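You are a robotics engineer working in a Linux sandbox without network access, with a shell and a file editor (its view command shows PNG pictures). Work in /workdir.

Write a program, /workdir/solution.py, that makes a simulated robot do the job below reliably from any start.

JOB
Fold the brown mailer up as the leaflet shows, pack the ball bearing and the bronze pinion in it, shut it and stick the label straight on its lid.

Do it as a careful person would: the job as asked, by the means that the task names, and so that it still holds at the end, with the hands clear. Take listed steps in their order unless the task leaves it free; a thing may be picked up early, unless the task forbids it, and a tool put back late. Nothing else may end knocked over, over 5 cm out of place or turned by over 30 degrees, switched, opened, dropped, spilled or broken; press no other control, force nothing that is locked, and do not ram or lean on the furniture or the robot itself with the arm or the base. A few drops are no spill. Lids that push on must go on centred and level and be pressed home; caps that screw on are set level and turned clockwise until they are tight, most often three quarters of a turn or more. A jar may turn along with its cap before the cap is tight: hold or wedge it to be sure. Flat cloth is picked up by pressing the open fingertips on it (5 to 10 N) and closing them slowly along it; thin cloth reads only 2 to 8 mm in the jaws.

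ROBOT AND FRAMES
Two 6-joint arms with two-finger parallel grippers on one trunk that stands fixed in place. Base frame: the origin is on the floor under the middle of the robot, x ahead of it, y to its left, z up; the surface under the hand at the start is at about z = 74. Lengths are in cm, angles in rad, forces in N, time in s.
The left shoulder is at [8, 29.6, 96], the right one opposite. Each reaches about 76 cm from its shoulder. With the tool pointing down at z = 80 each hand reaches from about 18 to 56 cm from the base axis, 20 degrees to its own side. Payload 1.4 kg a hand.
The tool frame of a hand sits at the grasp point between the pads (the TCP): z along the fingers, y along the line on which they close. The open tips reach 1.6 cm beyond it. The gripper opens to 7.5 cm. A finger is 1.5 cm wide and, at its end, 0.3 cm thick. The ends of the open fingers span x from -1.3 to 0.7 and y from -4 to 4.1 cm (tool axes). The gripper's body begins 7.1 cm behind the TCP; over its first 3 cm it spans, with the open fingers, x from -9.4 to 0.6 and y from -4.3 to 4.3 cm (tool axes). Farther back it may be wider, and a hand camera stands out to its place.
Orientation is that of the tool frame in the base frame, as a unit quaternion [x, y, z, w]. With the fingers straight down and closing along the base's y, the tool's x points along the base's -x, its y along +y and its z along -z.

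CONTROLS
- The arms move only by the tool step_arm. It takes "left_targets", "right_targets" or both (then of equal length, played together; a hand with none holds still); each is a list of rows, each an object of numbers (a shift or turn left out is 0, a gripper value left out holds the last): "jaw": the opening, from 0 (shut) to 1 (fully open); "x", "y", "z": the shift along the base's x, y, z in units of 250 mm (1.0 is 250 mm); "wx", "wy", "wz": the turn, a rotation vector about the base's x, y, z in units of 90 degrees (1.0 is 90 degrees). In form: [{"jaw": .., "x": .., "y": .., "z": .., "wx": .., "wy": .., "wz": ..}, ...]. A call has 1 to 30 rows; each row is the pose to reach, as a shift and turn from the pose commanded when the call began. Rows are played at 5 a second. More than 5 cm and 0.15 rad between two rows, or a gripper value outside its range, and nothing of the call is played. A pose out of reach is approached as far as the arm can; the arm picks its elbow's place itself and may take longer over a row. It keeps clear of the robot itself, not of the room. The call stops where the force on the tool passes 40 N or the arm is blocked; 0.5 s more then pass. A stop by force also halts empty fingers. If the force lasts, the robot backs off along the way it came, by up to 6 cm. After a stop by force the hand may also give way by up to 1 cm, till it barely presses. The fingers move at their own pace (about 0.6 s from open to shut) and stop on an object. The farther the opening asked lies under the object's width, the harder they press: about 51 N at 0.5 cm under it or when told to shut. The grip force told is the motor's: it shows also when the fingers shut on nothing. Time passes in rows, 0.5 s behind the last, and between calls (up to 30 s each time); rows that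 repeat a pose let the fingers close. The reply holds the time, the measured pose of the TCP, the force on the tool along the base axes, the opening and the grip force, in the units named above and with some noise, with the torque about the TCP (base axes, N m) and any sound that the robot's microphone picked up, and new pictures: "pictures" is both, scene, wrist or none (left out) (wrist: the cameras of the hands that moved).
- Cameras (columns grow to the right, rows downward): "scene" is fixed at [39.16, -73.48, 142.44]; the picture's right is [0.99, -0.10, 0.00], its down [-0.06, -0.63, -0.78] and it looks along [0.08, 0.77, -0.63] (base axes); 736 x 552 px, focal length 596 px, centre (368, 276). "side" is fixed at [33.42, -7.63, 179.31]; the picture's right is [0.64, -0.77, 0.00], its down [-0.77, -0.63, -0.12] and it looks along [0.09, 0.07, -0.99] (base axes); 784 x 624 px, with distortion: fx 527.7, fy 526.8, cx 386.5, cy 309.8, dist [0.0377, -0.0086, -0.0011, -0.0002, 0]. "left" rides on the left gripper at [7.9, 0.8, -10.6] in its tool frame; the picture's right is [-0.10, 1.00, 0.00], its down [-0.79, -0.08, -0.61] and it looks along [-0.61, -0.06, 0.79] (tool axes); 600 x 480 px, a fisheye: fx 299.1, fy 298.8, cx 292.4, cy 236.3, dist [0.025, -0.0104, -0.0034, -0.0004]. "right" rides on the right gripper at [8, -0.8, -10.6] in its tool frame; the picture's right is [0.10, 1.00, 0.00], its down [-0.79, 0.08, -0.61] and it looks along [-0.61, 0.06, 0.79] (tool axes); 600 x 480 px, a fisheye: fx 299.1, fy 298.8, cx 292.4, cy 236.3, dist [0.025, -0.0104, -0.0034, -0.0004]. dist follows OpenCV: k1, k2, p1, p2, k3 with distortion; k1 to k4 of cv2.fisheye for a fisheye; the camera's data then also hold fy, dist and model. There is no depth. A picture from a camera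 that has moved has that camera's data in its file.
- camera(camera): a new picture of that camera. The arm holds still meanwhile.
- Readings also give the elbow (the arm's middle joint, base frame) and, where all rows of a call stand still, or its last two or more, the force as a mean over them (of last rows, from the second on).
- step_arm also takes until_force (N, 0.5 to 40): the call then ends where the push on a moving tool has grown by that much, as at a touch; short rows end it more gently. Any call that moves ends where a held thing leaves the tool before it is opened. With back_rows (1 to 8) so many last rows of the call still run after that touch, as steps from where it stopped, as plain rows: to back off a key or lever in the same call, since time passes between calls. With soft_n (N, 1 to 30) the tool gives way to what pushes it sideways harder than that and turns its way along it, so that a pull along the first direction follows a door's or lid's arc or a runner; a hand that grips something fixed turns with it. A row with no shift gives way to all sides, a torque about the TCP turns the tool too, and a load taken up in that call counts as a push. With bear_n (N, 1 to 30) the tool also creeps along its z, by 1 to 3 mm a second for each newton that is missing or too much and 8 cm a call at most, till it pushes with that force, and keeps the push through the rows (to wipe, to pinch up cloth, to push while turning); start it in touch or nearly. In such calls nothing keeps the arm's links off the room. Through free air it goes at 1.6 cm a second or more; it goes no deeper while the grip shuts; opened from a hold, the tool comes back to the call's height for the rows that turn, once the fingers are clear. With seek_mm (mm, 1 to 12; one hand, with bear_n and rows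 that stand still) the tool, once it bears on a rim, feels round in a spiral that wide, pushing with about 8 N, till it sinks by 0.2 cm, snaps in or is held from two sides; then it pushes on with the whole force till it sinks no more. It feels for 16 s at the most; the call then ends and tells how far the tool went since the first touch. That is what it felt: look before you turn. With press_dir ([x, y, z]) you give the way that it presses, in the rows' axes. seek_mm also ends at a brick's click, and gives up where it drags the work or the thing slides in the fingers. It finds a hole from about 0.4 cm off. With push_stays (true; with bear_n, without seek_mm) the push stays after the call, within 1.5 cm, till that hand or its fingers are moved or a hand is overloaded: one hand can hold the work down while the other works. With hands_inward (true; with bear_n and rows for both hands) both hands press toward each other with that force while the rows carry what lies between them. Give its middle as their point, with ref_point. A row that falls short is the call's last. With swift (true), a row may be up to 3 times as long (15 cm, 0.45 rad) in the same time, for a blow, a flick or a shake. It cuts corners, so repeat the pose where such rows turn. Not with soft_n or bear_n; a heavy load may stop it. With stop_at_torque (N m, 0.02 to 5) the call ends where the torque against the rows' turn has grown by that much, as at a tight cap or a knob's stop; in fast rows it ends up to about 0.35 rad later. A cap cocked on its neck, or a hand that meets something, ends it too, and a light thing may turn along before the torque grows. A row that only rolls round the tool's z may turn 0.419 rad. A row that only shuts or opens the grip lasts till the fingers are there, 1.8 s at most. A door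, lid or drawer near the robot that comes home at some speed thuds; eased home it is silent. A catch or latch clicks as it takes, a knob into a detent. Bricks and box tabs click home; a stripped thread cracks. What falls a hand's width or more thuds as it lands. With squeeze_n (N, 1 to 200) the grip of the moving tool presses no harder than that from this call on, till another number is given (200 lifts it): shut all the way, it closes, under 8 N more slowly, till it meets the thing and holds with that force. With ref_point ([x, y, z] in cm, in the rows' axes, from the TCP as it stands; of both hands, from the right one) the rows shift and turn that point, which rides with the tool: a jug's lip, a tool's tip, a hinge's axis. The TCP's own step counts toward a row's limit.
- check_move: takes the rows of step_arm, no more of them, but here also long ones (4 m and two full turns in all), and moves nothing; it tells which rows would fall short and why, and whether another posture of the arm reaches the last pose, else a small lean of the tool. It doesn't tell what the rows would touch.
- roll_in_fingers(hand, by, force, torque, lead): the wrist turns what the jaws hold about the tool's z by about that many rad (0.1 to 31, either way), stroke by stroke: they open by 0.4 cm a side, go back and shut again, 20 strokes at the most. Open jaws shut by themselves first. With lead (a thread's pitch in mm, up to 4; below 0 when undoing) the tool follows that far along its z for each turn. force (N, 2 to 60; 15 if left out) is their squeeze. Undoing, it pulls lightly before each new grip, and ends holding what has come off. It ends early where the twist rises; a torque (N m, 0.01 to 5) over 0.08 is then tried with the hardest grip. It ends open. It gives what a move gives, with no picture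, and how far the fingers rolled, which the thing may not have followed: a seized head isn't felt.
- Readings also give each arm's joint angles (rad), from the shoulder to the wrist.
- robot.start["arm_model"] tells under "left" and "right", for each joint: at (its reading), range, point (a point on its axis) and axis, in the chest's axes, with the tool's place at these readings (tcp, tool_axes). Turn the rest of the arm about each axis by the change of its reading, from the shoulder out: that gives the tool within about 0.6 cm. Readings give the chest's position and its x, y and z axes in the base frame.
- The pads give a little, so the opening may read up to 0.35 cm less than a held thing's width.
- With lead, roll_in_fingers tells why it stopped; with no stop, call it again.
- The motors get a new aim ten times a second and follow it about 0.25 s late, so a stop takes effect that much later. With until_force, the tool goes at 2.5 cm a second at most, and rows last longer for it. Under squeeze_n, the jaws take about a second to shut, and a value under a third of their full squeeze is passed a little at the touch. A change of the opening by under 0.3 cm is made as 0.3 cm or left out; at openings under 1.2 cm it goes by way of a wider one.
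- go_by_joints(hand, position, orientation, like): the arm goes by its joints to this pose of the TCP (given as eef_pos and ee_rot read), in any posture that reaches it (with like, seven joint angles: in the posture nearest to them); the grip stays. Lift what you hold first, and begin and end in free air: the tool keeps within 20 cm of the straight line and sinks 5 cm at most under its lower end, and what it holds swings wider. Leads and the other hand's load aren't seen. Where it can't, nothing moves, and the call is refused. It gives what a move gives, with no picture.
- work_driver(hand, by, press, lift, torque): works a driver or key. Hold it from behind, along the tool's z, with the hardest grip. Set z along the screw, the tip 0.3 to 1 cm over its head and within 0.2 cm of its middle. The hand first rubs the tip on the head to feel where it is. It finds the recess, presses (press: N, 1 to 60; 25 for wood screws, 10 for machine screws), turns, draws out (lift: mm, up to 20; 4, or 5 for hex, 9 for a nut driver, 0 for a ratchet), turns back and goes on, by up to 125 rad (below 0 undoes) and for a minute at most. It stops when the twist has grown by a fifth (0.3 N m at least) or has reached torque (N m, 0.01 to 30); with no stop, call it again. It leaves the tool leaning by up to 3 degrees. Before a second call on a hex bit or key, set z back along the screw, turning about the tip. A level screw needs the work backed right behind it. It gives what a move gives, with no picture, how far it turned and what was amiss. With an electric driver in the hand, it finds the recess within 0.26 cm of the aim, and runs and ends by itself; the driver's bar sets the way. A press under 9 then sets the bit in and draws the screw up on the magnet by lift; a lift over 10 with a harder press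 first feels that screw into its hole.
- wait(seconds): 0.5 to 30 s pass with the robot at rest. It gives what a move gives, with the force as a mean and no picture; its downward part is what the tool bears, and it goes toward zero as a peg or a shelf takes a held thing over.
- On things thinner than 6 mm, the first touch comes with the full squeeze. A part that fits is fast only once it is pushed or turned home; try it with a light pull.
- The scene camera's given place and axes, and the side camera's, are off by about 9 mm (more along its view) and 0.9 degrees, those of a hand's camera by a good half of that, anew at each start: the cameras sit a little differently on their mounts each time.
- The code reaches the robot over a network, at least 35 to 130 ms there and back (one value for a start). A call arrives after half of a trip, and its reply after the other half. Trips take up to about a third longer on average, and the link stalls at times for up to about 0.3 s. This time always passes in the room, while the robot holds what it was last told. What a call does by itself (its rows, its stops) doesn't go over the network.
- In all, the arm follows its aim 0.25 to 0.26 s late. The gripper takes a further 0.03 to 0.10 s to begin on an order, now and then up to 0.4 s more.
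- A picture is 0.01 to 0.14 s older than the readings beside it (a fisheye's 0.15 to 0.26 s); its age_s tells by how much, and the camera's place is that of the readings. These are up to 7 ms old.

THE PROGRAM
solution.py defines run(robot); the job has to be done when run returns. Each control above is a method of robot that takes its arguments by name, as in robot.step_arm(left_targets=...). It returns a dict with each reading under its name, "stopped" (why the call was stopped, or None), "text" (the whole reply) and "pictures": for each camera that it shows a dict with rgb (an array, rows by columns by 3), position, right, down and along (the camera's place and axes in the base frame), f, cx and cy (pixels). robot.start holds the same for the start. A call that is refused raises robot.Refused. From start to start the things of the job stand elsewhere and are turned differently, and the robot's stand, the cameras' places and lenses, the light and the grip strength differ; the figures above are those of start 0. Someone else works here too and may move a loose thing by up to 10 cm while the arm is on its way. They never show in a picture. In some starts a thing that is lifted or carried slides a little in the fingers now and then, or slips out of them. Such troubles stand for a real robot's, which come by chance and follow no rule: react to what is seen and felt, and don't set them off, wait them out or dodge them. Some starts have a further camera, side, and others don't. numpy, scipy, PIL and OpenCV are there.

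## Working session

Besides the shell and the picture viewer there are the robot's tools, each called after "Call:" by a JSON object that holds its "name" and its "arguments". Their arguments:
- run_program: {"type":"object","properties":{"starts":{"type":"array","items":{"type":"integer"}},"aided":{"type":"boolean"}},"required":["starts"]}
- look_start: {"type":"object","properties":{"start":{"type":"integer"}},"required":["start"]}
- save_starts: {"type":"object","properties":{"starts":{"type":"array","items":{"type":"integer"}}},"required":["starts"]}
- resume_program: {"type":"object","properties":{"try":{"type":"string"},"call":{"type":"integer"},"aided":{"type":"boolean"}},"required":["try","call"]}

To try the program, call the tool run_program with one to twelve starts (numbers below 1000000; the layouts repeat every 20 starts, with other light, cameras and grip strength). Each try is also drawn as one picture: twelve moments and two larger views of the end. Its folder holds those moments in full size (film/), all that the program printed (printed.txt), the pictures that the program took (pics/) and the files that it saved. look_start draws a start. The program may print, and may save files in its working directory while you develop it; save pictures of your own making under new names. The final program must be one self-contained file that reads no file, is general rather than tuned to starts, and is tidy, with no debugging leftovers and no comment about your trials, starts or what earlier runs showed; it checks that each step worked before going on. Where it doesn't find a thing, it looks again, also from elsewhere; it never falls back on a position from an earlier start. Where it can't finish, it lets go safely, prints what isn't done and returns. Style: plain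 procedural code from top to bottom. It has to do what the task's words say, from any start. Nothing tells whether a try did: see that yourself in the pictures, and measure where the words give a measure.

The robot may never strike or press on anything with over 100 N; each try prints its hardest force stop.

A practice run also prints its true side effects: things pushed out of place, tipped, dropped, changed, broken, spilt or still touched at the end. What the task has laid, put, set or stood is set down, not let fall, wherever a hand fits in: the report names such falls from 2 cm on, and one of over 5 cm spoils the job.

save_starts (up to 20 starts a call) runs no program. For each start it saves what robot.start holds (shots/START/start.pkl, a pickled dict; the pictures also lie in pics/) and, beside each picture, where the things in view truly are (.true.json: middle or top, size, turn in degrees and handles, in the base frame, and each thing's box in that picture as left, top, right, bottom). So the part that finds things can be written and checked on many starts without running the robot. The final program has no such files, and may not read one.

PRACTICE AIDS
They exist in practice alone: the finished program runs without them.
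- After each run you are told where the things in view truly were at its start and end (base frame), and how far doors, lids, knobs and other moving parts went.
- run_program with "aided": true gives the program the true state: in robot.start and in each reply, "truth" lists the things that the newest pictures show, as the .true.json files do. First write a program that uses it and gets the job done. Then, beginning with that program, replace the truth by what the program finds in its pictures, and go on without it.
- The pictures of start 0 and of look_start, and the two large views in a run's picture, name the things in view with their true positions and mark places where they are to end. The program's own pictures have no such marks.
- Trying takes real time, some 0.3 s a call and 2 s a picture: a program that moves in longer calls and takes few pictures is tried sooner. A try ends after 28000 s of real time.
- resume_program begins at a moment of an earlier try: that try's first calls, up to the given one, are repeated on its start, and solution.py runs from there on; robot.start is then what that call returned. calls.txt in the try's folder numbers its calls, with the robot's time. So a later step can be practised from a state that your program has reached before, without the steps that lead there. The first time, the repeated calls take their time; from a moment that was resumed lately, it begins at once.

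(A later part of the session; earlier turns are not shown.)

Call:
{"name": "run_program", "arguments": {"starts": [0,6,8,9,10,12,14,15,17,18,19,23], "aided": true}}

```text
start 0: the program ran to its end; ended at 624 s after 245 calls; force stops 1, the hardest at 40 N; side effects: none; picture: runs/074_start0/film.png
truly, at the start (base frame, cm): brown mailer middle [42.1, 3.9, 74.1], turned -119.0 degrees; ball bearing middle [45.0, 33.3, 76.0], turned -90.0 degrees; brown mailer inside top [42.4, 3.7, 74.3], turned -119.0 degrees; bronze pinion middle [55.0, 33.3, 76.0], turned -90.0 degrees; label middle [47.6, -33.5, 81.5], turned -54.0 degrees; brown mailer right wall top middle [34.5, -9.9, 74.1], turned to 0.0 degrees (shut 90.0, open 0.0); brown mailer right outer wall middle [36.1, -7.0, 74.1], turned to -0.0 degrees (shut 90.0, open 0.0); brown mailer right inner wall middle [32.8, -12.8, 74.1], turned to 0.0 degrees (shut 90.0, open 0.0); brown mailer right front ear middle [28.7, -2.0, 74.1], turned to -0.0 degrees (shut 90.0, open 0.0); brown mailer right back ear middle [44.2, -10.5, 74.1], turned to 0.0 degrees (shut 90.0, open 0.0); brown mailer left front ear middle [40.0, 18.3, 74.1], turned to -0.0 degrees (shut 90.0, open 0.0); brown mailer front wall middle [34.3, 8.2, 74.1], turned to 0.0 degrees (shut 90.0, open 0.0); brown mailer back wall middle [49.9, -0.4, 74.1], turned to -0.0 degrees (shut 90.0, open 0.0); brown mailer right lid wing middle [52.7, -13.9, 74.1], turned to 0.0 degrees (shut 90.0, open 0.0); brown mailer left outer wall middle [48.1, 14.8, 74.1], turned to -0.0 degrees (shut 90.0, open 0.0); brown mailer left wall top middle [49.7, 17.7, 74.1], turned to 0.0 degrees (shut 90.0, open 0.0)
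truly, at the end (base frame, cm): brown mailer middle [36.9, 4.9, 74.1], turned -90.0 degrees; ball bearing middle [45.0, 33.3, 76.0], turned -90.0 degrees; brown mailer inside top [37.3, 4.9, 74.3], turned -90.0 degrees; bronze pinion middle [55.0, 33.3, 76.0], turned -90.0 degrees; label middle [47.6, -33.5, 81.5], turned -54.0 degrees; brown mailer left lid wing middle [46.5, 15.4, 85.5], turned to 0.0 degrees (shut 90.0, open 0.0); brown mailer left inner wall middle [36.9, 24.1, 74.2], turned to -0.2 degrees (shut 90.0, open 0.0); brown mailer left wall top middle [36.9, 20.7, 74.2], turned to -0.1 degrees (shut 90.0, open 0.0); brown mailer right inner wall middle [37.0, -14.2, 74.2], turned to 0.3 degrees (shut 90.0, open 0.0); label feeder middle [51.2, -30.8, 77.7], turned -54.0 degrees; brown mailer left front ear middle [33.4, 14.0, 77.2], turned to 87.3 degrees (shut 90.0, open 0.0); brown mailer left outer wall middle [36.9, 17.3, 74.2], turned to 0.1 degrees (shut 90.0, open 0.0); brown mailer left back ear middle [41.2, 13.9, 77.7], turned to 90.8 degrees (shut 90.0, open 0.0); brown mailer right lid wing middle [46.5, -5.5, 85.5], turned to 0.1 degrees (shut 90.0, open 0.0); brown mailer right wall top middle [37.0, -10.9, 74.2], turned to 0.0 degrees (shut 90.0, open 0.0); parts board middle [50.0, 33.3, 74.6], turned -90.0 degrees
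truly, parts that move: brown mailer right wall top turns from 90 (shut) to 0 (open) degrees: 0 at the start, -0.3 to 0 on the way, 0 at the end; brown mailer right outer wall turns from 90 (shut) to 0 (open) degrees: -0 at the start, -0.6 to 2.3 on the way, 0 at the end; brown mailer right inner wall turns from 90 (shut) to 0 (open) degrees: 0 at the start, 0 to 0.4 on the way, 0.3 at the end; brown mailer right front ear turns from 90 (shut) to 0 (open) degrees: -0 at the start, -77.4 to 165.4 on the way, 88.1 at the end; brown mailer right back ear turns from 90 (shut) to 0 (open) degrees: 0 at the start, -32.1 to 1.5 on the way, 1.5 at the end; brown mailer left front ear turns from 90 (shut) to 0 (open) degrees: -0 at the start, -77.4 to 163.8 on the way, 87.3 at the end; brown mailer front wall turns from 90 (shut) to 0 (open) degrees: 0 at the start, 0 to 161 on the way, 86.1 at the end; brown mailer back wall turns from 90 (shut) to 0 (open) degrees: -0 at the start, -0 to 150.6 on the way, 72.1 at the end
Could not fold the right ears: the right back ear did not stay folded.
Could not fold the right ears: the right back ear did not stay folded.
Could not fold the right ears: the right back ear did not stay folded.
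Not done: fold the right ears, raise the left wall, fold the left wall, raise the right wall, fold the right wall, pack the ball bearing, pack the bronze pinion, crease the wings, fold the wings, fold the tuck flap, shut the lid, peel the label, stick the label on

start 6: the program did not end by itself; ended at 286 s after 103 calls; force stops 0; side effects: none; picture: runs/074_start6/film.png
truly, at the start (base frame, cm): brown mailer middle [45.4, 4.3, 74.1], turned -113.0 degrees; ball bearing middle [46.0, 34.4, 76.0], turned -86.0 degrees; brown mailer inside top [45.8, 4.2, 74.3], turned -113.0 degrees; bronze pinion middle [55.9, 35.1, 76.0], turned -86.0 degrees; label middle [48.5, -27.5, 81.5], turned -68.0 degrees; brown mailer right front ear middle [32.7, -2.9, 74.1], turned to -0.0 degrees (shut 90.0, open 0.0); brown mailer right wall top middle [39.2, -10.2, 74.1], turned to 0.0 degrees (shut 90.0, open 0.0); brown mailer right inner wall middle [37.9, -13.2, 74.1], turned to 0.0 degrees (shut 90.0, open 0.0); brown mailer right outer wall middle [40.5, -7.1, 74.1], turned to -0.0 degrees (shut 90.0, open 0.0); brown mailer right back ear middle [48.9, -9.8, 74.1], turned to 0.0 degrees (shut 90.0, open 0.0); brown mailer front wall middle [37.2, 7.9, 74.1], turned to 0.0 degrees (shut 90.0, open 0.0); brown mailer back wall middle [53.7, 0.8, 74.1], turned to -0.0 degrees (shut 90.0, open 0.0); label feeder middle [52.7, -25.8, 77.7], turned -68.0 degrees; brown mailer right lid wing middle [57.7, -12.3, 74.1], turned to 0.0 degrees (shut 90.0, open 0.0); brown mailer left front ear middle [41.9, 18.5, 74.1], turned to -0.0 degrees (shut 90.0, open 0.0); brown mailer lid middle [61.7, -2.7, 74.1], turned to -0.0 degrees (shut 90.0,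 open 0.0)
truly, at the end (base frame, cm): brown mailer middle [45.4, 4.3, 74.1], turned -113.0 degrees; ball bearing middle [46.0, 34.4, 76.0], turned -86.0 degrees; brown mailer inside top [45.8, 4.2, 74.3], turned -113.0 degrees; bronze pinion middle [55.9, 35.1, 76.0], turned -86.0 degrees; label middle [48.5, -27.5, 81.5], turned -68.0 degrees; brown mailer right inner wall middle [37.9, -13.2, 74.1], turned to 0.0 degrees (shut 90.0, open 0.0); label feeder middle [52.7, -25.8, 77.7], turned -68.0 degrees; brown mailer left front ear middle [41.9, 18.5, 74.1], turned to -0.0 degrees (shut 90.0, open 0.0); brown mailer right wall top middle [39.2, -10.2, 74.1], turned to 0.0 degrees (shut 90.0, open 0.0); parts board middle [50.9, 34.7, 74.6], turned -86.0 degrees; brown mailer right outer wall middle [40.5, -7.1, 74.1], turned to -0.0 degrees (shut 90.0, open 0.0); brown mailer left inner wall middle [53.0, 21.9, 74.1], turned to 0.0 degrees (shut 90.0, open 0.0); brown mailer left wall top middle [51.7, 18.8, 74.1], turned to 0.0 degrees (shut 90.0, open 0.0); brown mailer left outer wall middle [50.3, 15.7, 74.1], turned to -0.0 degrees (shut 90.0, open 0.0); brown mailer right back ear middle [48.9, -9.8, 74.1], turned to 0.0 degrees (shut 90.0, open 0.0); brown mailer front wall middle [37.2, 7.9, 74.1], turned to 0.0 degrees (shut 90.0, open 0.0)
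truly, parts that move: brown mailer right front ear turns from 90 (shut) to 0 (open) degrees: -0 at the start, -0 to -0 on the way, -0 at the end; brown mailer right wall top turns from 90 (shut) to 0 (open) degrees: 0 at the start, 0 to 0 on the way, 0 at the end; brown mailer right inner wall turns from 90 (shut) to 0 (open) degrees: 0 at the start, 0 to 0 on the way, 0 at the end; brown mailer right outer wall turns from 90 (shut) to 0 (open) degrees: -0 at the start, -0 to -0 on the way, -0 at the end; brown mailer right back ear turns from 90 (shut) to 0 (open) degrees: 0 at the start, 0 to 0 on the way, 0 at the end; brown mailer front wall turns from 90 (shut) to 0 (open) degrees: 0 at the start, 0 to 0 on the way, 0 at the end; brown mailer back wall turns from 90 (shut) to 0 (open) degrees: -0 at the start, -0 to -0 on the way, -0 at the end; brown mailer right lid wing turns from 90 (shut) to 0 (open) degrees: 0 at the start, 0 to 0 on the way, 0 at the end

start 8: the program ran to its end; ended at 945 s after 438 calls; force stops 0; side effects: none; picture: runs/074_start8/film.png
truly, at the start (base frame, cm): brown mailer middle [45.0, 4.8, 74.1], turned -107.0 degrees; ball bearing middle [44.1, 35.1, 76.0], turned -90.0 degrees; brown mailer inside top [45.4, 4.7, 74.3], turned -107.0 degrees; bronze pinion middle [54.1, 35.1, 76.0], turned -90.0 degrees; label middle [47.1, -28.9, 81.5], turned -99.0 degrees; brown mailer right front ear middle [33.2, -3.7, 74.1], turned to -0.0 degrees (shut 90.0, open 0.0); brown mailer right wall top middle [40.4, -10.3, 74.1], turned to 0.0 degrees (shut 90.0, open 0.0); brown mailer right inner wall middle [39.4, -13.5, 74.1], turned to 0.0 degrees (shut 90.0, open 0.0); brown mailer right outer wall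 middle [41.4, -7.0, 74.1], turned to -0.0 degrees (shut 90.0, open 0.0); brown mailer front wall middle [36.4, 7.4, 74.1], turned to 0.0 degrees (shut 90.0, open 0.0); brown mailer right back ear middle [50.0, -8.9, 74.1], turned to 0.0 degrees (shut 90.0, open 0.0); brown mailer back wall middle [53.6, 2.2, 74.1], turned to -0.0 degrees (shut 90.0, open 0.0); label feeder middle [51.6, -29.6, 77.7], turned -99.0 degrees; brown mailer right lid wing middle [59.0, -10.4, 74.1], turned to 0.0 degrees (shut 90.0, open 0.0); brown mailer left front ear middle [39.9, 18.5, 74.1], turned to -0.0 degrees (shut 90.0, open 0.0); brown mailer left outer wall middle [48.6, 16.7, 74.1], turned to -0.0 degrees (shut 90.0, open 0.0)
truly, at the end (base frame, cm): brown mailer middle [40.8, 3.5, 74.1], turned -89.0 degrees; label middle [40.6, 1.1, 80.2], turned -89.0 degrees; brown mailer right wall top middle [41.0, -5.5, 80.3], turned to 89.7 degrees (shut 90.0, open 0.0); brown mailer right outer wall middle [41.0, -5.9, 77.2], turned to 89.5 degrees (shut 90.0, open 0.0); brown mailer right lid wing middle [41.0, -4.6, 77.8], turned to 93.2 degrees (shut 90.0, open 0.0); brown mailer right inner wall middle [41.0, -5.2, 77.3], turned to 89.6 degrees (shut 90.0, open 0.0); brown mailer lid middle [40.8, 3.5, 80.0], turned to 91.1 degrees (shut 90.0, open 0.0); brown mailer left wall top middle [40.6, 12.5, 80.2], turned to 91.6 degrees (shut 90.0, open 0.0); brown mailer front wall middle [34.8, 3.3, 77.2], turned to 89.2 degrees (shut 90.0, open 0.0); brown mailer tuck flap middle [35.1, 3.3, 77.1], turned to 88.5 degrees (shut 90.0, open 0.0); label feeder middle [51.6, -29.6, 77.7], turned -99.0 degrees; parts board middle [49.1, 35.1, 74.6], turned -90.0 degrees; brown mailer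 left outer wall middle [40.6, 12.8, 77.2], turned to 89.6 degrees (shut 90.0, open 0.0); brown mailer left inner wall middle [40.6, 12.1, 77.2], turned to 87.7 degrees (shut 90.0, open 0.0); brown mailer left lid wing middle [40.6, 11.6, 77.8], turned to 93.1 degrees (shut 90.0, open 0.0); brown mailer back wall middle [46.6, 3.6, 77.2], turned to 91.2 degrees (shut 90.0, open 0.0)
truly, parts that move: brown mailer right front ear turns from 90 (shut) to 0 (open) degrees: -0 at the start, -77 to 163 on the way, 89.5 at the end; brown mailer right wall top turns from 90 (shut) to 0 (open) degrees: 0 at the start, -0.2 to 98.6 on the way, 89.7 at the end; brown mailer right inner wall turns from 90 (shut) to 0 (open) degrees: 0 at the start, 0 to 106.4 on the way, 89.6 at the end; brown mailer right outer wall turns from 90 (shut) to 0 (open) degrees: -0 at the start, -0.1 to 90.3 on the way, 89.5 at the end; brown mailer front wall turns from 90 (shut) to 0 (open) degrees: 0 at the start, 0 to 160.9 on the way, 89.2 at the end; brown mailer right back ear turns from 90 (shut) to 0 (open) degrees: 0 at the start, -33.8 to 165 on the way, 89.5 at the end; brown mailer back wall turns from 90 (shut) to 0 (open) degrees: -0 at the start, -0 to 151.1 on the way, 91.2 at the end; brown mailer right lid wing turns from 90 (shut) to 0 (open) degrees: 0 at the start, 0 to 172 on the way, 93.2 at the end

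start 9: the simulator could not run this start; take another

start 10: the program did not end by itself; ended at 275 s after 103 calls; force stops 0; side effects: none; picture: runs/074_start10/film.png
truly, at the start (base frame, cm): brown mailer middle [45.2, 6.2, 74.1], turned -105.0 degrees; ball bearing middle [45.4, 36.2, 76.0], turned -98.0 degrees; brown mailer inside top [45.6, 6.1, 74.3], turned -105.0 degrees; bronze pinion middle [55.3, 34.9, 76.0], turned -98.0 degrees; label middle [47.4, -30.3, 81.5], turned -60.0 degrees; brown mailer right front ear middle [33.7, -2.7, 74.1], turned to -0.0 degrees (shut 90.0, open 0.0); brown mailer left front ear middle [39.6, 19.7, 74.1], turned to -0.0 degrees (shut 90.0, open 0.0); brown mailer right wall top middle [41.1, -9.0, 74.1], turned to 0.0 degrees (shut 90.0, open 0.0); brown mailer right outer wall middle [42.0, -5.8, 74.1], turned to -0.0 degrees (shut 90.0, open 0.0); brown mailer right inner wall middle [40.3, -12.2, 74.1], turned to 0.0 degrees (shut 90.0, open 0.0); brown mailer front wall middle [36.5, 8.5, 74.1], turned to 0.0 degrees (shut 90.0, open 0.0); brown mailer left outer wall middle [48.4, 18.2, 74.1], turned to -0.0 degrees (shut 90.0, open 0.0); brown mailer left wall top middle [49.2, 21.5, 74.1], turned to 0.0 degrees (shut 90.0, open 0.0); brown mailer left inner wall middle [50.1, 24.7, 74.1], turned to 0.0 degrees (shut 90.0, open 0.0); brown mailer right back ear middle [50.7, -7.3, 74.1], turned to 0.0 degrees (shut 90.0, open 0.0); parts board middle [50.3, 35.6, 74.6], turned -98.0 degrees
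truly, at the end (base frame, cm): brown mailer middle [45.2, 6.2, 74.1], turned -105.0 degrees; ball bearing middle [45.4, 36.2, 76.0], turned -98.0 degrees; brown mailer inside top [45.6, 6.1, 74.3], turned -105.0 degrees; bronze pinion middle [55.3, 34.9, 76.0], turned -98.0 degrees; label middle [47.4, -30.3, 81.5], turned -60.0 degrees; brown mailer left front ear middle [39.6, 19.7, 74.1], turned to -0.0 degrees (shut 90.0, open 0.0); label feeder middle [51.3, -28.0, 77.7], turned -60.0 degrees; brown mailer right inner wall middle [40.3, -12.2, 74.1], turned to 0.0 degrees (shut 90.0, open 0.0); parts board middle [50.3, 35.6, 74.6], turned -98.0 degrees; brown mailer left inner wall middle [50.1, 24.7, 74.1], turned to 0.0 degrees (shut 90.0, open 0.0); brown mailer left wall top middle [49.2, 21.5, 74.1], turned to 0.0 degrees (shut 90.0, open 0.0); brown mailer left outer wall middle [48.4, 18.2, 74.1], turned to -0.0 degrees (shut 90.0, open 0.0); brown mailer right wall top middle [41.1, -9.0, 74.1], turned to 0.0 degrees (shut 90.0, open 0.0); brown mailer right outer wall middle [42.0, -5.8, 74.1], turned to -0.0 degrees (shut 90.0, open 0.0); brown mailer front wall middle [36.5, 8.5, 74.1], turned to 0.0 degrees (shut 90.0, open 0.0); brown mailer right front ear middle [33.7, -2.7, 74.1], turned to -0.0 degrees (shut 90.0, open 0.0)
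truly, parts that move: brown mailer right front ear turns from 90 (shut) to 0 (open) degrees: -0 at the start, -0 to -0 on the way, -0 at the end; brown mailer left front ear turns from 90 (shut) to 0 (open) degrees: -0 at the start, -0 to -0 on the way, -0 at the end; brown mailer right wall top turns from 90 (shut) to 0 (open) degrees: 0 at the start, 0 to 0 on the way, 0 at the end; brown mailer right outer wall turns from 90 (shut) to 0 (open) degrees: -0 at the start, -0 to -0 on the way, -0 at the end; brown mailer right inner wall turns from 90 (shut) to 0 (open) degrees: 0 at the start, 0 to 0 on the way, 0 at the end; brown mailer front wall turns from 90 (shut) to 0 (open) degrees: 0 at the start, 0 to 0 on the way, 0 at the end; brown mailer left outer wall turns from 90 (shut) to 0 (open) degrees: -0 at the start, -0 to -0 on the way, -0 at the end; brown mailer left wall top turns from 90 (shut) to 0 (open) degrees: 0 at the start, 0 to 0 on the way, 0 at the end

start 12: the program did not end by itself; ended at 102 s after 80 calls; force stops 0; side effects: none; picture: runs/074_start12/film.png
truly, at the start (base frame, cm): brown mailer middle [44.1, 4.8, 74.1], turned -115.0 degrees; ball bearing middle [46.0, 33.1, 76.0], turned -92.0 degrees; brown mailer inside top [44.5, 4.7, 74.3], turned -115.0 degrees; bronze pinion middle [56.0, 32.7, 76.0], turned -92.0 degrees; label middle [46.0, -28.9, 81.5], turned -110.0 degrees; brown mailer left front ear middle [41.1, 19.1, 74.1], turned to -0.0 degrees (shut 90.0, open 0.0); brown mailer right front ear middle [31.2, -1.9, 74.1], turned to -0.0 degrees (shut 90.0, open 0.0); brown mailer front wall middle [36.0, 8.6, 74.1], turned to 0.0 degrees (shut 90.0, open 0.0); brown mailer right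 inner wall middle [36.0, -12.5, 74.1], turned to 0.0 degrees (shut 90.0, open 0.0); brown mailer right wall top middle [37.4, -9.5, 74.1], turned to 0.0 degrees (shut 90.0, open 0.0); brown mailer right outer wall middle [38.8, -6.4, 74.1], turned to -0.0 degrees (shut 90.0, open 0.0); brown mailer left outer wall middle [49.4, 16.1, 74.1], turned to -0.0 degrees (shut 90.0, open 0.0); brown mailer left wall top middle [50.8, 19.1, 74.1], turned to 0.0 degrees (shut 90.0, open 0.0); brown mailer left inner wall middle [52.2, 22.1, 74.1], turned to 0.0 degrees (shut 90.0, open 0.0); parts board middle [51.0, 32.9, 74.6], turned -92.0 degrees; brown mailer right back ear middle [47.2, -9.4, 74.1], turned to 0.0 degrees (shut 90.0, open 0.0)
truly, at the end (base frame, cm): brown mailer middle [44.1, 4.8, 74.1], turned -115.0 degrees; ball bearing middle [46.0, 33.1, 76.0], turned -92.0 degrees; brown mailer inside top [44.5, 4.7, 74.3], turned -115.0 degrees; bronze pinion middle [56.0, 32.7, 76.0], turned -92.0 degrees; label middle [46.0, -28.9, 81.5], turned -110.0 degrees; brown mailer right front ear middle [31.2, -1.9, 74.1], turned to -0.0 degrees (shut 90.0, open 0.0); brown mailer right outer wall middle [38.8, -6.4, 74.1], turned to -0.0 degrees (shut 90.0, open 0.0); brown mailer right wall top middle [37.4, -9.5, 74.1], turned to 0.0 degrees (shut 90.0, open 0.0); brown mailer right inner wall middle [36.0, -12.5, 74.1], turned to 0.0 degrees (shut 90.0, open 0.0); brown mailer front wall middle [36.0, 8.6, 74.1], turned to 0.0 degrees (shut 90.0, open 0.0); brown mailer right back ear middle [47.2, -9.4, 74.1], turned to 0.0 degrees (shut 90.0, open 0.0); brown mailer back wall middle [52.2, 1.0, 74.1], turned to -0.0 degrees (shut 90.0, open 0.0); brown mailer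 left front ear middle [41.1, 19.1, 74.1], turned to -0.0 degrees (shut 90.0, open 0.0); brown mailer right lid wing middle [55.8, -12.2, 74.1], turned to 0.0 degrees (shut 90.0, open 0.0); brown mailer left outer wall middle [49.4, 16.1, 74.1], turned to -0.0 degrees (shut 90.0, open 0.0); parts board middle [51.0, 32.9, 74.6], turned -92.0 degrees
truly, parts that move: brown mailer left front ear turns from 90 (shut) to 0 (open) degrees: -0 at the start, -0 to -0 on the way, -0 at the end; brown mailer right front ear turns from 90 (shut) to 0 (open) degrees: -0 at the start, -0 to -0 on the way, -0 at the end; brown mailer front wall turns from 90 (shut) to 0 (open) degrees: 0 at the start, 0 to 0 on the way, 0 at the end; brown mailer right inner wall turns from 90 (shut) to 0 (open) degrees: 0 at the start, 0 to 0 on the way, 0 at the end; brown mailer right wall top turns from 90 (shut) to 0 (open) degrees: 0 at the start, 0 to 0 on the way, 0 at the end; brown mailer right outer wall turns from 90 (shut) to 0 (open) degrees: -0 at the start, -0 to -0 on the way, -0 at the end; brown mailer left outer wall turns from 90 (shut) to 0 (open) degrees: -0 at the start, -0 to -0 on the way, -0 at the end; brown mailer left wall top turns from 90 (shut) to 0 (open) degrees: 0 at the start, 0 to 0 on the way, 0 at the end

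start 14: the program ran to its end; ended at 933 s after 410 calls; force stops 0; side effects: none; picture: runs/074_start14/film.png
truly, at the start (base frame, cm): brown mailer middle [43.2, 3.0, 74.1], turned -76.0 degrees; ball bearing middle [45.1, 35.2, 76.0], turned -87.0 degrees; brown mailer inside top [43.6, 3.1, 74.3], turned -76.0 degrees; bronze pinion middle [55.0, 35.7, 76.0], turned -87.0 degrees; label middle [50.5, -33.2, 81.5], turned -68.0 degrees; brown mailer front wall middle [34.6, 0.9, 74.1], turned to 0.0 degrees (shut 90.0, open 0.0); brown mailer right front ear middle [37.4, -10.4, 74.1], turned to -0.0 degrees (shut 90.0, open 0.0); brown mailer left front ear middle [31.9, 12.2, 74.1], turned to -0.0 degrees (shut 90.0, open 0.0); brown mailer right outer wall middle [46.2, -9.1, 74.1], turned to -0.0 degrees (shut 90.0, open 0.0); brown mailer right wall top middle [46.9, -12.4, 74.1], turned to 0.0 degrees (shut 90.0, open 0.0); brown mailer left outer wall middle [40.3, 15.0, 74.1], turned to -0.0 degrees (shut 90.0, open 0.0); brown mailer right inner wall middle [47.7, -15.6, 74.1], turned to 0.0 degrees (shut 90.0, open 0.0); brown mailer left wall top middle [39.5, 18.3, 74.1], turned to 0.0 degrees (shut 90.0, open 0.0); brown mailer back wall middle [51.9, 5.1, 74.1], turned to -0.0 degrees (shut 90.0, open 0.0); brown mailer right back ear middle [54.5, -6.2, 74.1], turned to 0.0 degrees (shut 90.0, open 0.0); brown mailer left inner wall middle [38.7, 21.5, 74.1], turned to 0.0 degrees (shut 90.0, open 0.0)
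truly, at the end (base frame, cm): brown mailer middle [42.9, 0.2, 74.1], turned -78.0 degrees; ball bearing middle [44.1, 3.4, 75.1], turned -85.0 degrees; brown mailer inside top [43.3, 0.3, 74.3], turned -78.0 degrees; bronze pinion middle [40.6, -1.7, 75.1], turned -87.0 degrees; label middle [43.0, -2.0, 80.2], turned -79.0 degrees; brown mailer right wall top middle [44.7, -8.6, 80.3], turned to 89.2 degrees (shut 90.0, open 0.0); brown mailer right front ear middle [41.5, -9.3, 77.1], turned to 89.5 degrees (shut 90.0, open 0.0); brown mailer right outer wall middle [44.8, -8.9, 77.2], turned to 89.5 degrees (shut 90.0, open 0.0); brown mailer right lid wing middle [44.6, -7.7, 77.8], turned to 93.1 degrees (shut 90.0, open 0.0); brown mailer right inner wall middle [44.7, -8.2, 77.3], turned to 90.1 degrees (shut 90.0, open 0.0); brown mailer right back ear middle [47.9, -8.0, 77.0], turned to 89.5 degrees (shut 90.0, open 0.0); label feeder middle [54.7, -31.6, 77.7], turned -68.0 degrees; brown mailer lid middle [43.0, 0.2, 80.0], turned to 91.1 degrees (shut 90.0, open 0.0); brown mailer front wall middle [37.1, -1.0, 77.2], turned to 89.2 degrees (shut 90.0, open 0.0); brown mailer tuck flap middle [37.4, -0.9, 77.1], turned to 88.5 degrees (shut 90.0, open 0.0); parts board middle [50.1, 35.3, 74.6], turned -86.0 degrees
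truly, parts that move: brown mailer front wall turns from 90 (shut) to 0 (open) degrees: 0 at the start, 0 to 160.4 on the way, 89.2 at the end; brown mailer right front ear turns from 90 (shut) to 0 (open) degrees: -0 at the start, -74.4 to 164.5 on the way, 89.5 at the end; brown mailer left front ear turns from 90 (shut) to 0 (open) degrees: -0 at the start, -74.4 to 164.7 on the way, 89.5 at the end; brown mailer right outer wall turns from 90 (shut) to 0 (open) degrees: -0 at the start, -0.2 to 90.4 on the way, 89.5 at the end; brown mailer right wall top turns from 90 (shut) to 0 (open) degrees: 0 at the start, -0.2 to 99.3 on the way, 89.2 at the end; brown mailer left outer wall turns from 90 (shut) to 0 (open) degrees: -0 at the start, -0 to 90.4 on the way, 89.6 at the end; brown mailer right inner wall turns from 90 (shut) to 0 (open) degrees: 0 at the start, 0 to 106.1 on the way, 90.1 at the end; brown mailer left wall top turns from 90 (shut) to 0 (open) degrees: 0 at the start, 0 to 96.4 on the way, 90.9 at the end

start 15: the program ran to its end; ended at 851 s after 393 calls; force stops 0; side effects: none; picture: runs/074_start15/film.png
truly, at the start (base frame, cm): brown mailer middle [43.9, -0.9, 74.1], turned -73.0 degrees; ball bearing middle [44.1, 34.2, 76.0], turned -85.0 degrees; brown mailer inside top [44.3, -0.8, 74.3], turned -73.0 degrees; bronze pinion middle [54.1, 35.1, 76.0], turned -85.0 degrees; label middle [48.5, -31.9, 81.5], turned -89.0 degrees; brown mailer right front ear middle [38.9, -14.6, 74.1], turned to -0.0 degrees (shut 90.0, open 0.0); brown mailer front wall middle [35.4, -3.5, 74.1], turned to 0.0 degrees (shut 90.0, open 0.0); brown mailer right outer wall middle [47.5, -12.8, 74.1], turned to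 -0.0 degrees (shut 90.0, open 0.0); brown mailer right wall top middle [48.5, -16.0, 74.1], turned to 0.0 degrees (shut 90.0, open 0.0); brown mailer left front ear middle [32.1, 7.6, 74.1], turned to -0.0 degrees (shut 90.0, open 0.0); brown mailer right inner wall middle [49.5, -19.2, 74.1], turned to 0.0 degrees (shut 90.0, open 0.0); brown mailer left outer wall middle [40.3, 11.0, 74.1], turned to -0.0 degrees (shut 90.0, open 0.0); brown mailer right back ear middle [55.7, -9.4, 74.1], turned to 0.0 degrees (shut 90.0, open 0.0); brown mailer back wall middle [52.5, 1.7, 74.1], turned to -0.0 degrees (shut 90.0, open 0.0); brown mailer left wall top middle [39.3, 14.2, 74.1], turned to 0.0 degrees (shut 90.0, open 0.0); label feeder middle [53.0, -31.8, 77.7], turned -89.0 degrees
truly, at the end (base frame, cm): brown mailer middle [40.5, 4.0, 74.1], turned -88.0 degrees; ball bearing middle [41.8, 7.0, 75.1], turned -91.0 degrees; brown mailer inside top [40.9, 4.0, 74.3], turned -88.0 degrees; bronze pinion middle [38.3, 2.3, 75.1], turned -89.0 degrees; label middle [40.1, 1.7, 80.2], turned -88.0 degrees; brown mailer right wall top middle [40.9, -5.0, 80.2], turned to 90.4 degrees (shut 90.0, open 0.0); brown mailer right front ear middle [37.6, -5.1, 77.1], turned to 89.5 degrees (shut 90.0, open 0.0); brown mailer right outer wall middle [40.9, -5.3, 77.2], turned to 89.6 degrees (shut 90.0, open 0.0); brown mailer right lid wing middle [40.9, -4.1, 77.8], turned to 92.5 degrees (shut 90.0, open 0.0); brown mailer right inner wall middle [40.9, -4.6, 77.2], turned to 88.9 degrees (shut 90.0, open 0.0); brown mailer right back ear middle [44.1, -4.8, 77.0], turned to 89.5 degrees (shut 90.0, open 0.0); brown mailer left wall top middle [40.2, 13.0, 80.2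], turned to 93.0 degrees (shut 90.0, open 0.0); brown mailer lid middle [40.6, 4.0, 80.0], turned to 91.1 degrees (shut 90.0, open 0.0); brown mailer front wall middle [34.6, 3.8, 77.2], turned to 89.2 degrees (shut 90.0, open 0.0); brown mailer tuck flap middle [34.9, 3.8, 77.1], turned to 88.5 degrees (shut 90.0, open 0.0); brown mailer left front ear middle [36.8, 12.9, 77.1], turned to 89.5 degrees (shut 90.0, open 0.0)
truly, parts that move: brown mailer right front ear turns from 90 (shut) to 0 (open) degrees: -0 at the start, -76 to 163.5 on the way, 89.5 at the end; brown mailer front wall turns from 90 (shut) to 0 (open) degrees: 0 at the start, 0 to 160.7 on the way, 89.2 at the end; brown mailer right outer wall turns from 90 (shut) to 0 (open) degrees: -0 at the start, -0.2 to 90.4 on the way, 89.6 at the end; brown mailer right wall top turns from 90 (shut) to 0 (open) degrees: 0 at the start, -0.2 to 99.4 on the way, 90.4 at the end; brown mailer left front ear turns from 90 (shut) to 0 (open) degrees: -0 at the start, -76 to 166.8 on the way, 89.5 at the end; brown mailer right inner wall turns from 90 (shut) to 0 (open) degrees: 0 at the start, 0 to 107.3 on the way, 88.9 at the end; brown mailer left outer wall turns from 90 (shut) to 0 (open) degrees: -0 at the start, -0 to 90.4 on the way, 89.6 at the end; brown mailer right back ear turns from 90 (shut) to 0 (open) degrees: 0 at the start, -33.8 to 168.9 on the way, 89.5 at the end

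start 17: the program did not end by itself; ended at 171 s after 87 calls; force stops 0; side effects: none; picture: runs/074_start17/film.png
truly, at the start (base frame, cm): brown mailer middle [43.4, 2.4, 74.1], turned -102.0 degrees; ball bearing middle [45.8, 34.9, 76.0], turned -87.0 degrees; brown mailer inside top [43.8, 2.3, 74.3], turned -102.0 degrees; bronze pinion middle [55.8, 35.4, 76.0], turned -87.0 degrees; label middle [48.4, -31.7, 81.5], turned -84.0 degrees; brown mailer right front ear middle [32.3, -7.1, 74.1], turned to -0.0 degrees (shut 90.0, open 0.0); brown mailer right wall top middle [40.1, -13.1, 74.1], turned to 0.0 degrees (shut 90.0, open 0.0); brown mailer right outer wall middle [40.8, -9.8, 74.1], turned to -0.0 degrees (shut 90.0, open 0.0); brown mailer right inner wall middle [39.4, -16.3, 74.1], turned to 0.0 degrees (shut 90.0, open 0.0); brown mailer left front ear middle [37.2, 15.6, 74.1], turned to -0.0 degrees (shut 90.0, open 0.0); brown mailer front wall middle [34.7, 4.2, 74.1], turned to 0.0 degrees (shut 90.0, open 0.0); brown mailer right back ear middle [49.6, -10.8, 74.1], turned to 0.0 degrees (shut 90.0, open 0.0); brown mailer left outer wall middle [46.0, 14.5, 74.1], turned to -0.0 degrees (shut 90.0, open 0.0); brown mailer left wall top middle [46.7, 17.8, 74.1], turned to 0.0 degrees (shut 90.0, open 0.0); brown mailer left inner wall middle [47.4, 21.1, 74.1], turned to 0.0 degrees (shut 90.0, open 0.0); brown mailer back wall middle [52.1, 0.5, 74.1], turned to -0.0 degrees (shut 90.0, open 0.0)
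truly, at the end (base frame, cm): brown mailer middle [43.4, 2.4, 74.1], turned -102.0 degrees; ball bearing middle [45.8, 34.9, 76.0], turned -87.0 degrees; brown mailer inside top [43.8, 2.3, 74.3], turned -102.0 degrees; bronze pinion middle [55.8, 35.4, 76.0], turned -87.0 degrees; label middle [48.4, -31.7, 81.5], turned -84.0 degrees; brown mailer right outer wall middle [40.8, -9.8, 74.1], turned to -0.0 degrees (shut 90.0, open 0.0); brown mailer back wall middle [52.1, 0.5, 74.1], turned to -0.0 degrees (shut 90.0, open 0.0); brown mailer right back ear middle [49.6, -10.8, 74.1], turned to 0.0 degrees (shut 90.0, open 0.0); brown mailer right wall top middle [40.1, -13.1, 74.1], turned to 0.0 degrees (shut 90.0, open 0.0); brown mailer front wall middle [34.7, 4.2, 74.1], turned to 0.0 degrees (shut 90.0, open 0.0); brown mailer right front ear middle [32.3, -7.1, 74.1], turned to -0.0 degrees (shut 90.0, open 0.0); brown mailer right inner wall middle [39.4, -16.3, 74.1], turned to 0.0 degrees (shut 90.0, open 0.0); brown mailer lid middle [60.7, -1.3, 74.1], turned to -0.0 degrees (shut 90.0, open 0.0); brown mailer right lid wing middle [58.7, -11.6, 74.1], turned to 0.0 degrees (shut 90.0, open 0.0); brown mailer left outer wall middle [46.0, 14.5, 74.1], turned to -0.0 degrees (shut 90.0, open 0.0); brown mailer left back ear middle [54.4, 11.9, 74.1], turned to 0.0 degrees (shut 90.0, open 0.0)
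truly, parts that move: brown mailer right front ear turns from 90 (shut) to 0 (open) degrees: -0 at the start, -0 to -0 on the way, -0 at the end; brown mailer right wall top turns from 90 (shut) to 0 (open) degrees: 0 at the start, 0 to 0 on the way, 0 at the end; brown mailer right outer wall turns from 90 (shut) to 0 (open) degrees: -0 at the start, -0 to -0 on the way, -0 at the end; brown mailer right inner wall turns from 90 (shut) to 0 (open) degrees: 0 at the start, 0 to 0 on the way, 0 at the end; brown mailer left front ear turns from 90 (shut) to 0 (open) degrees: -0 at the start, -0 to -0 on the way, -0 at the end; brown mailer front wall turns from 90 (shut) to 0 (open) degrees: 0 at the start, 0 to 0 on the way, 0 at the end; brown mailer right back ear turns from 90 (shut) to 0 (open) degrees: 0 at the start, 0 to 0 on the way, 0 at the end; brown mailer left outer wall turns from 90 (shut) to 0 (open) degrees: -0 at the start, -0 to -0 on the way, -0 at the end

start 18: the program did not end by itself; ended at 99 s after 74 calls; force stops 0; side effects: none; picture: runs/074_start18/film.png
truly, at the start (base frame, cm): brown mailer middle [43.3, 1.1, 74.1], turned -100.0 degrees; ball bearing middle [45.6, 35.0, 76.0], turned -89.0 degrees; brown mailer inside top [43.7, 1.0, 74.3], turned -100.0 degrees; bronze pinion middle [55.6, 35.1, 76.0], turned -89.0 degrees; label middle [45.2, -34.4, 81.5], turned -72.0 degrees; brown mailer left front ear middle [36.6, 14.1, 74.1], turned to -0.0 degrees (shut 90.0, open 0.0); brown mailer left wall top middle [46.0, 16.7, 74.1], turned to 0.0 degrees (shut 90.0, open 0.0); brown mailer left inner wall middle [46.5, 20.0, 74.1], turned to 0.0 degrees (shut 90.0, open 0.0); brown mailer left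 outer wall middle [45.4, 13.3, 74.1], turned to -0.0 degrees (shut 90.0, open 0.0); brown mailer right front ear middle [32.6, -8.8, 74.1], turned to -0.0 degrees (shut 90.0, open 0.0); brown mailer front wall middle [34.5, 2.6, 74.1], turned to 0.0 degrees (shut 90.0, open 0.0); brown mailer right outer wall middle [41.2, -11.1, 74.1], turned to -0.0 degrees (shut 90.0, open 0.0); brown mailer right wall top middle [40.6, -14.4, 74.1], turned to 0.0 degrees (shut 90.0, open 0.0); brown mailer left back ear middle [53.9, 11.1, 74.1], turned to 0.0 degrees (shut 90.0, open 0.0); brown mailer right inner wall middle [40.0, -17.7, 74.1], turned to 0.0 degrees (shut 90.0, open 0.0); parts board middle [50.6, 35.0, 74.6], turned -89.0 degrees
truly, at the end (base frame, cm): brown mailer middle [43.3, 1.1, 74.1], turned -100.0 degrees; ball bearing middle [45.6, 35.0, 76.0], turned -89.0 degrees; brown mailer inside top [43.7, 1.0, 74.3], turned -100.0 degrees; bronze pinion middle [55.6, 35.1, 76.0], turned -89.0 degrees; label middle [45.2, -34.4, 81.5], turned -72.0 degrees; brown mailer lid middle [60.8, -1.9, 74.1], turned to -0.0 degrees (shut 90.0, open 0.0); brown mailer right lid wing middle [59.1, -12.2, 74.1], turned to 0.0 degrees (shut 90.0, open 0.0); brown mailer tuck flap middle [69.1, -3.3, 74.1], turned to -0.0 degrees (shut 90.0, open 0.0); brown mailer back wall middle [52.1, -0.4, 74.1], turned to -0.0 degrees (shut 90.0, open 0.0); brown mailer right back ear middle [50.0, -11.8, 74.1], turned to 0.0 degrees (shut 90.0, open 0.0); brown mailer left lid wing middle [62.6, 8.4, 74.1], turned to 0.0 degrees (shut 90.0, open 0.0); brown mailer left back ear middle [53.9, 11.1, 74.1], turned to 0.0 degrees (shut 90.0, open 0.0); brown mailer right outer wall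 middle [41.2, -11.1, 74.1], turned to -0.0 degrees (shut 90.0, open 0.0); brown mailer right wall top middle [40.6, -14.4, 74.1], turned to 0.0 degrees (shut 90.0, open 0.0); brown mailer right inner wall middle [40.0, -17.7, 74.1], turned to 0.0 degrees (shut 90.0, open 0.0); brown mailer left inner wall middle [46.5, 20.0, 74.1], turned to 0.0 degrees (shut 90.0, open 0.0)
truly, parts that move: brown mailer left front ear turns from 90 (shut) to 0 (open) degrees: -0 at the start, -0 to -0 on the way, -0 at the end; brown mailer left wall top turns from 90 (shut) to 0 (open) degrees: 0 at the start, 0 to 0 on the way, 0 at the end; brown mailer left inner wall turns from 90 (shut) to 0 (open) degrees: 0 at the start, 0 to 0 on the way, 0 at the end; brown mailer left outer wall turns from 90 (shut) to 0 (open) degrees: -0 at the start, -0 to -0 on the way, -0 at the end; brown mailer right front ear turns from 90 (shut) to 0 (open) degrees: -0 at the start, -0 to -0 on the way, -0 at the end; brown mailer front wall turns from 90 (shut) to 0 (open) degrees: 0 at the start, 0 to 0 on the way, 0 at the end; brown mailer right outer wall turns from 90 (shut) to 0 (open) degrees: -0 at the start, -0 to -0 on the way, -0 at the end; brown mailer right wall top turns from 90 (shut) to 0 (open) degrees: 0 at the start, 0 to 0 on the way, 0 at the end

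start 19: the program ran to its end; ended at 969 s after 410 calls; force stops 0; side effects: none; picture: runs/074_start19/film.png
truly, at the start (base frame, cm): brown mailer middle [42.7, 4.2, 74.1], turned -98.0 degrees; ball bearing middle [44.7, 35.4, 76.0], turned -88.0 degrees; brown mailer inside top [43.1, 4.1, 74.3], turned -98.0 degrees; bronze pinion middle [54.7, 35.8, 76.0], turned -88.0 degrees; label middle [48.0, -33.5, 81.5], turned -74.0 degrees; brown mailer right front ear middle [32.4, -6.1, 74.1], turned to -0.0 degrees (shut 90.0, open 0.0); brown mailer front wall middle [33.9, 5.5, 74.1], turned to 0.0 degrees (shut 90.0, open 0.0); brown mailer right outer wall middle [41.0, -8.1, 74.1], turned to -0.0 degrees (shut 90.0, open 0.0); brown mailer right wall top middle [40.5, -11.4, 74.1], turned to 0.0 degrees (shut 90.0, open 0.0); brown mailer right inner wall middle [40.0, -14.7, 74.1], turned to 0.0 degrees (shut 90.0, open 0.0); brown mailer right back ear middle [49.8, -8.6, 74.1], turned to 0.0 degrees (shut 90.0, open 0.0); brown mailer left front ear middle [35.6, 16.9, 74.1], turned to -0.0 degrees (shut 90.0, open 0.0); brown mailer back wall middle [51.6, 2.9, 74.1], turned to -0.0 degrees (shut 90.0, open 0.0); brown mailer left outer wall middle [44.5, 16.5, 74.1], turned to -0.0 degrees (shut 90.0, open 0.0); parts board middle [49.7, 35.6, 74.6], turned -88.0 degrees; brown mailer left wall top middle [45.0, 19.8, 74.1], turned to 0.0 degrees (shut 90.0, open 0.0)
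truly, at the end (base frame, cm): brown mailer middle [43.2, 1.0, 74.1], turned -76.0 degrees; ball bearing middle [44.1, 4.4, 75.1], turned -84.0 degrees; brown mailer inside top [43.6, 1.1, 74.3], turned -76.0 degrees; bronze pinion middle [41.0, -0.6, 75.1], turned -85.0 degrees; label middle [43.3, -1.3, 80.2], turned -77.0 degrees; brown mailer right wall top middle [45.3, -7.7, 80.3], turned to 89.1 degrees (shut 90.0, open 0.0); brown mailer right front ear middle [42.1, -8.5, 77.1], turned to 89.5 degrees (shut 90.0, open 0.0); brown mailer right outer wall middle [45.4, -8.0, 77.2], turned to 89.5 degrees (shut 90.0, open 0.0); brown mailer right lid wing middle [45.1, -6.8, 77.8], turned to 93.0 degrees (shut 90.0, open 0.0); brown mailer right inner wall middle [45.2, -7.4, 77.3], turned to 90.2 degrees (shut 90.0, open 0.0); brown mailer right back ear middle [48.5, -7.0, 77.0], turned to 89.5 degrees (shut 90.0, open 0.0); label feeder middle [52.3, -32.3, 77.7], turned -74.0 degrees; brown mailer lid middle [43.2, 1.1, 80.0], turned to 91.1 degrees (shut 90.0, open 0.0); brown mailer front wall middle [37.4, -0.3, 77.2], turned to 89.2 degrees (shut 90.0, open 0.0); brown mailer tuck flap middle [37.7, -0.3, 77.1], turned to 88.5 degrees (shut 90.0, open 0.0); parts board middle [49.7, 35.6, 74.6], turned -88.0 degrees
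truly, parts that move: brown mailer right front ear turns from 90 (shut) to 0 (open) degrees: -0 at the start, -76.7 to 162.8 on the way, 89.5 at the end; brown mailer front wall turns from 90 (shut) to 0 (open) degrees: 0 at the start, 0 to 160.9 on the way, 89.2 at the end; brown mailer right outer wall turns from 90 (shut) to 0 (open) degrees: -0 at the start, -0.2 to 90.4 on the way, 89.5 at the end; brown mailer right wall top turns from 90 (shut) to 0 (open) degrees: 0 at the start, -0.3 to 99.3 on the way, 89.1 at the end; brown mailer right inner wall turns from 90 (shut) to 0 (open) degrees: 0 at the start, 0 to 106.2 on the way, 90.2 at the end; brown mailer right back ear turns from 90 (shut) to 0 (open) degrees: 0 at the start, -31.5 to 167.2 on the way, 89.5 at the end; brown mailer left front ear turns from 90 (shut) to 0 (open) degrees: -0 at the start, -76.7 to 163.3 on the way, 89.5 at the end; brown mailer back wall turns from 90 (shut) to 0 (open) degrees: -0 at the start, -0 to 150.5 on the way, 91.2 at the end

start 23: the program ran to its end; ended at 946 s after 444 calls; force stops 0; side effects: none; picture: runs/074_start23/film.png
truly, at the start (base frame, cm): brown mailer middle [43.8, 1.8, 74.1], turned -108.0 degrees; ball bearing middle [46.0, 36.0, 76.0], turned -94.0 degrees; brown mailer inside top [44.2, 1.7, 74.3], turned -108.0 degrees; bronze pinion middle [56.0, 35.4, 76.0], turned -94.0 degrees; label middle [49.0, -29.0, 81.5], turned -105.0 degrees; brown mailer right front ear middle [31.9, -6.5, 74.1], turned to -0.0 degrees (shut 90.0, open 0.0); brown mailer front wall middle [35.3, 4.5, 74.1], turned to 0.0 degrees (shut 90.0, open 0.0); brown mailer right outer wall middle [40.0, -10.0, 74.1], turned to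 -0.0 degrees (shut 90.0, open 0.0); brown mailer right wall top middle [39.0, -13.2, 74.1], turned to 0.0 degrees (shut 90.0, open 0.0); brown mailer right inner wall middle [38.0, -16.4, 74.1], turned to 0.0 degrees (shut 90.0, open 0.0); brown mailer right back ear middle [48.6, -12.0, 74.1], turned to 0.0 degrees (shut 90.0, open 0.0); brown mailer left front ear middle [39.0, 15.6, 74.1], turned to -0.0 degrees (shut 90.0, open 0.0); brown mailer back wall middle [52.4, -0.9, 74.1], turned to -0.0 degrees (shut 90.0, open 0.0); brown mailer left outer wall middle [47.6, 13.6, 74.1], turned to -0.0 degrees (shut 90.0, open 0.0); parts board middle [51.0, 35.7, 74.6], turned -94.0 degrees; brown mailer left wall top middle [48.7, 16.8, 74.1], turned to 0.0 degrees (shut 90.0, open 0.0)
truly, at the end (base frame, cm): label middle [41.2, 1.9, 80.2], turned -88.0 degrees; brown mailer right wall top middle [41.7, -5.0, 80.3], turned to 90.0 degrees (shut 90.0, open 0.0); brown mailer right outer wall middle [41.7, -5.4, 77.2], turned to 89.5 degrees (shut 90.0, open 0.0); brown mailer right lid wing middle [41.7, -4.1, 77.8], turned to 93.1 degrees (shut 90.0, open 0.0); brown mailer right inner wall middle [41.6, -4.7, 77.3], turned to 89.3 degrees (shut 90.0, open 0.0); brown mailer left wall top middle [41.3, 13.0, 80.2], turned to 91.0 degrees (shut 90.0, open 0.0); brown mailer lid middle [41.5, 4.0, 80.0], turned to 91.1 degrees (shut 90.0, open 0.0); brown mailer front wall middle [35.6, 3.9, 77.2], turned to 89.2 degrees (shut 90.0, open 0.0); brown mailer tuck flap middle [35.9, 3.9, 77.1], turned to 88.5 degrees (shut 90.0, open 0.0); brown mailer left outer wall middle [41.3, 13.3, 77.2], turned to 89.6 degrees (shut 90.0, open 0.0); brown mailer left inner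 wall middle [41.3, 12.6, 77.2], turned to 88.3 degrees (shut 90.0, open 0.0); brown mailer left lid wing middle [41.4, 12.0, 77.8], turned to 93.1 degrees (shut 90.0, open 0.0); parts board middle [51.0, 35.7, 74.6], turned -94.0 degrees; label feeder middle [53.3, -30.2, 77.7], turned -105.0 degrees; brown mailer back wall middle [47.3, 4.1, 77.2], turned to 91.2 degrees (shut 90.0, open 0.0)
truly, parts that move: brown mailer right front ear turns from 90 (shut) to 0 (open) degrees: -0 at the start, -78.9 to 162.5 on the way, 89.5 at the end; brown mailer front wall turns from 90 (shut) to 0 (open) degrees: 0 at the start, 0 to 161.5 on the way, 89.2 at the end; brown mailer right outer wall turns from 90 (shut) to 0 (open) degrees: -0 at the start, -0.4 to 90.4 on the way, 89.5 at the end; brown mailer right wall top turns from 90 (shut) to 0 (open) degrees: 0 at the start, -0.2 to 99.4 on the way, 90 at the end; brown mailer right inner wall turns from 90 (shut) to 0 (open) degrees: 0 at the start, 0 to 106.4 on the way, 89.3 at the end; brown mailer right back ear turns from 90 (shut) to 0 (open) degrees: 0 at the start, -33.1 to 169.1 on the way, 89.5 at the end; brown mailer left front ear turns from 90 (shut) to 0 (open) degrees: -0 at the start, -78.9 to 163.8 on the way, 89.5 at the end; brown mailer back wall turns from 90 (shut) to 0 (open) degrees: -0 at the start, -0 to 150.9 on the way, 91.2 at the end
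```

```bash
cd /workdir/runs; nproc; free -m; cat /sys/fs/cgroup/memory.max /sys/fs/cgroup/memory.events /sys/fs/cgroup/cpu.max 2>/dev/null; for s in 6 12 18; do echo "#$s"; ls 074_start$s; tail -c 600 074_start$s/printed.txt; tail -3 074_start$s/calls.txt | cut -c1-120; done; sed -n '1,8p;98,108p' 074_start8/calls.txt | cut -c1-80; echo; sed -n '1,8p;98,108p' 071_start4/calls.txt | cut -c1-80; ls | tail -15
```

```text
2
               total        used        free      shared  buff/cache   available
Mem:            3984         330        3685          13         186        3654
Swap:              0           0           0
#6
calls.txt
film
film.png
full.txt
pics
printed.txt
solution.py
101 285.1 s step_arm
102 285.4 s camera
103 285.9 s camera
#12
calls.txt
film
film.png
full.txt
pics
printed.txt
solution.py
78 98.2 s step_arm
79 98.5 s camera
80 101.7 s step_arm
#18
calls.txt
film
film.png
full.txt
pics
printed.txt
solution.py
72 91.6 s camera
73 93.8 s step_arm
74 98.6 s camera
1 2.4 s step_arm
2 2.5 s camera
3 2.6 s camera
4 5.2 s step_arm
5 5.3 s camera
6 7.0 s step_arm
7 7.1 s camera
8 8.8 s step_arm
98 276.2 s camera
99 281.3 s step_arm
100 282.3 s camera
101 314.4 s step_arm
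102 314.8 s camera
103 315.4 s camera
104 339.9 s step_arm
105 340.3 s camera
106 340.9 s camera
107 341.4 s camera
108 342.0 s camera

1 1.9 s step_arm
2 2.0 s camera
3 2.1 s camera
4 5.4 s step_arm
5 5.5 s camera
6 7.2 s step_arm
7 7.3 s camera
8 8.9 s step_arm
98 124.8 s camera
99 129.5 s step_arm
100 129.6 s camera
101 131.7 s step_arm
102 131.8 s camera
103 131.9 s camera
104 164.4 s step_arm
105 164.7 s camera
106 164.8 s camera
107 165.0 s camera
108 165.1 s camera
071_start4
071_start5
072_start3
074_start0
074_start10
074_start12
074_start14
074_start15
074_start17
074_start18
074_start19
074_start23
074_start6
074_start8
074_start9
```

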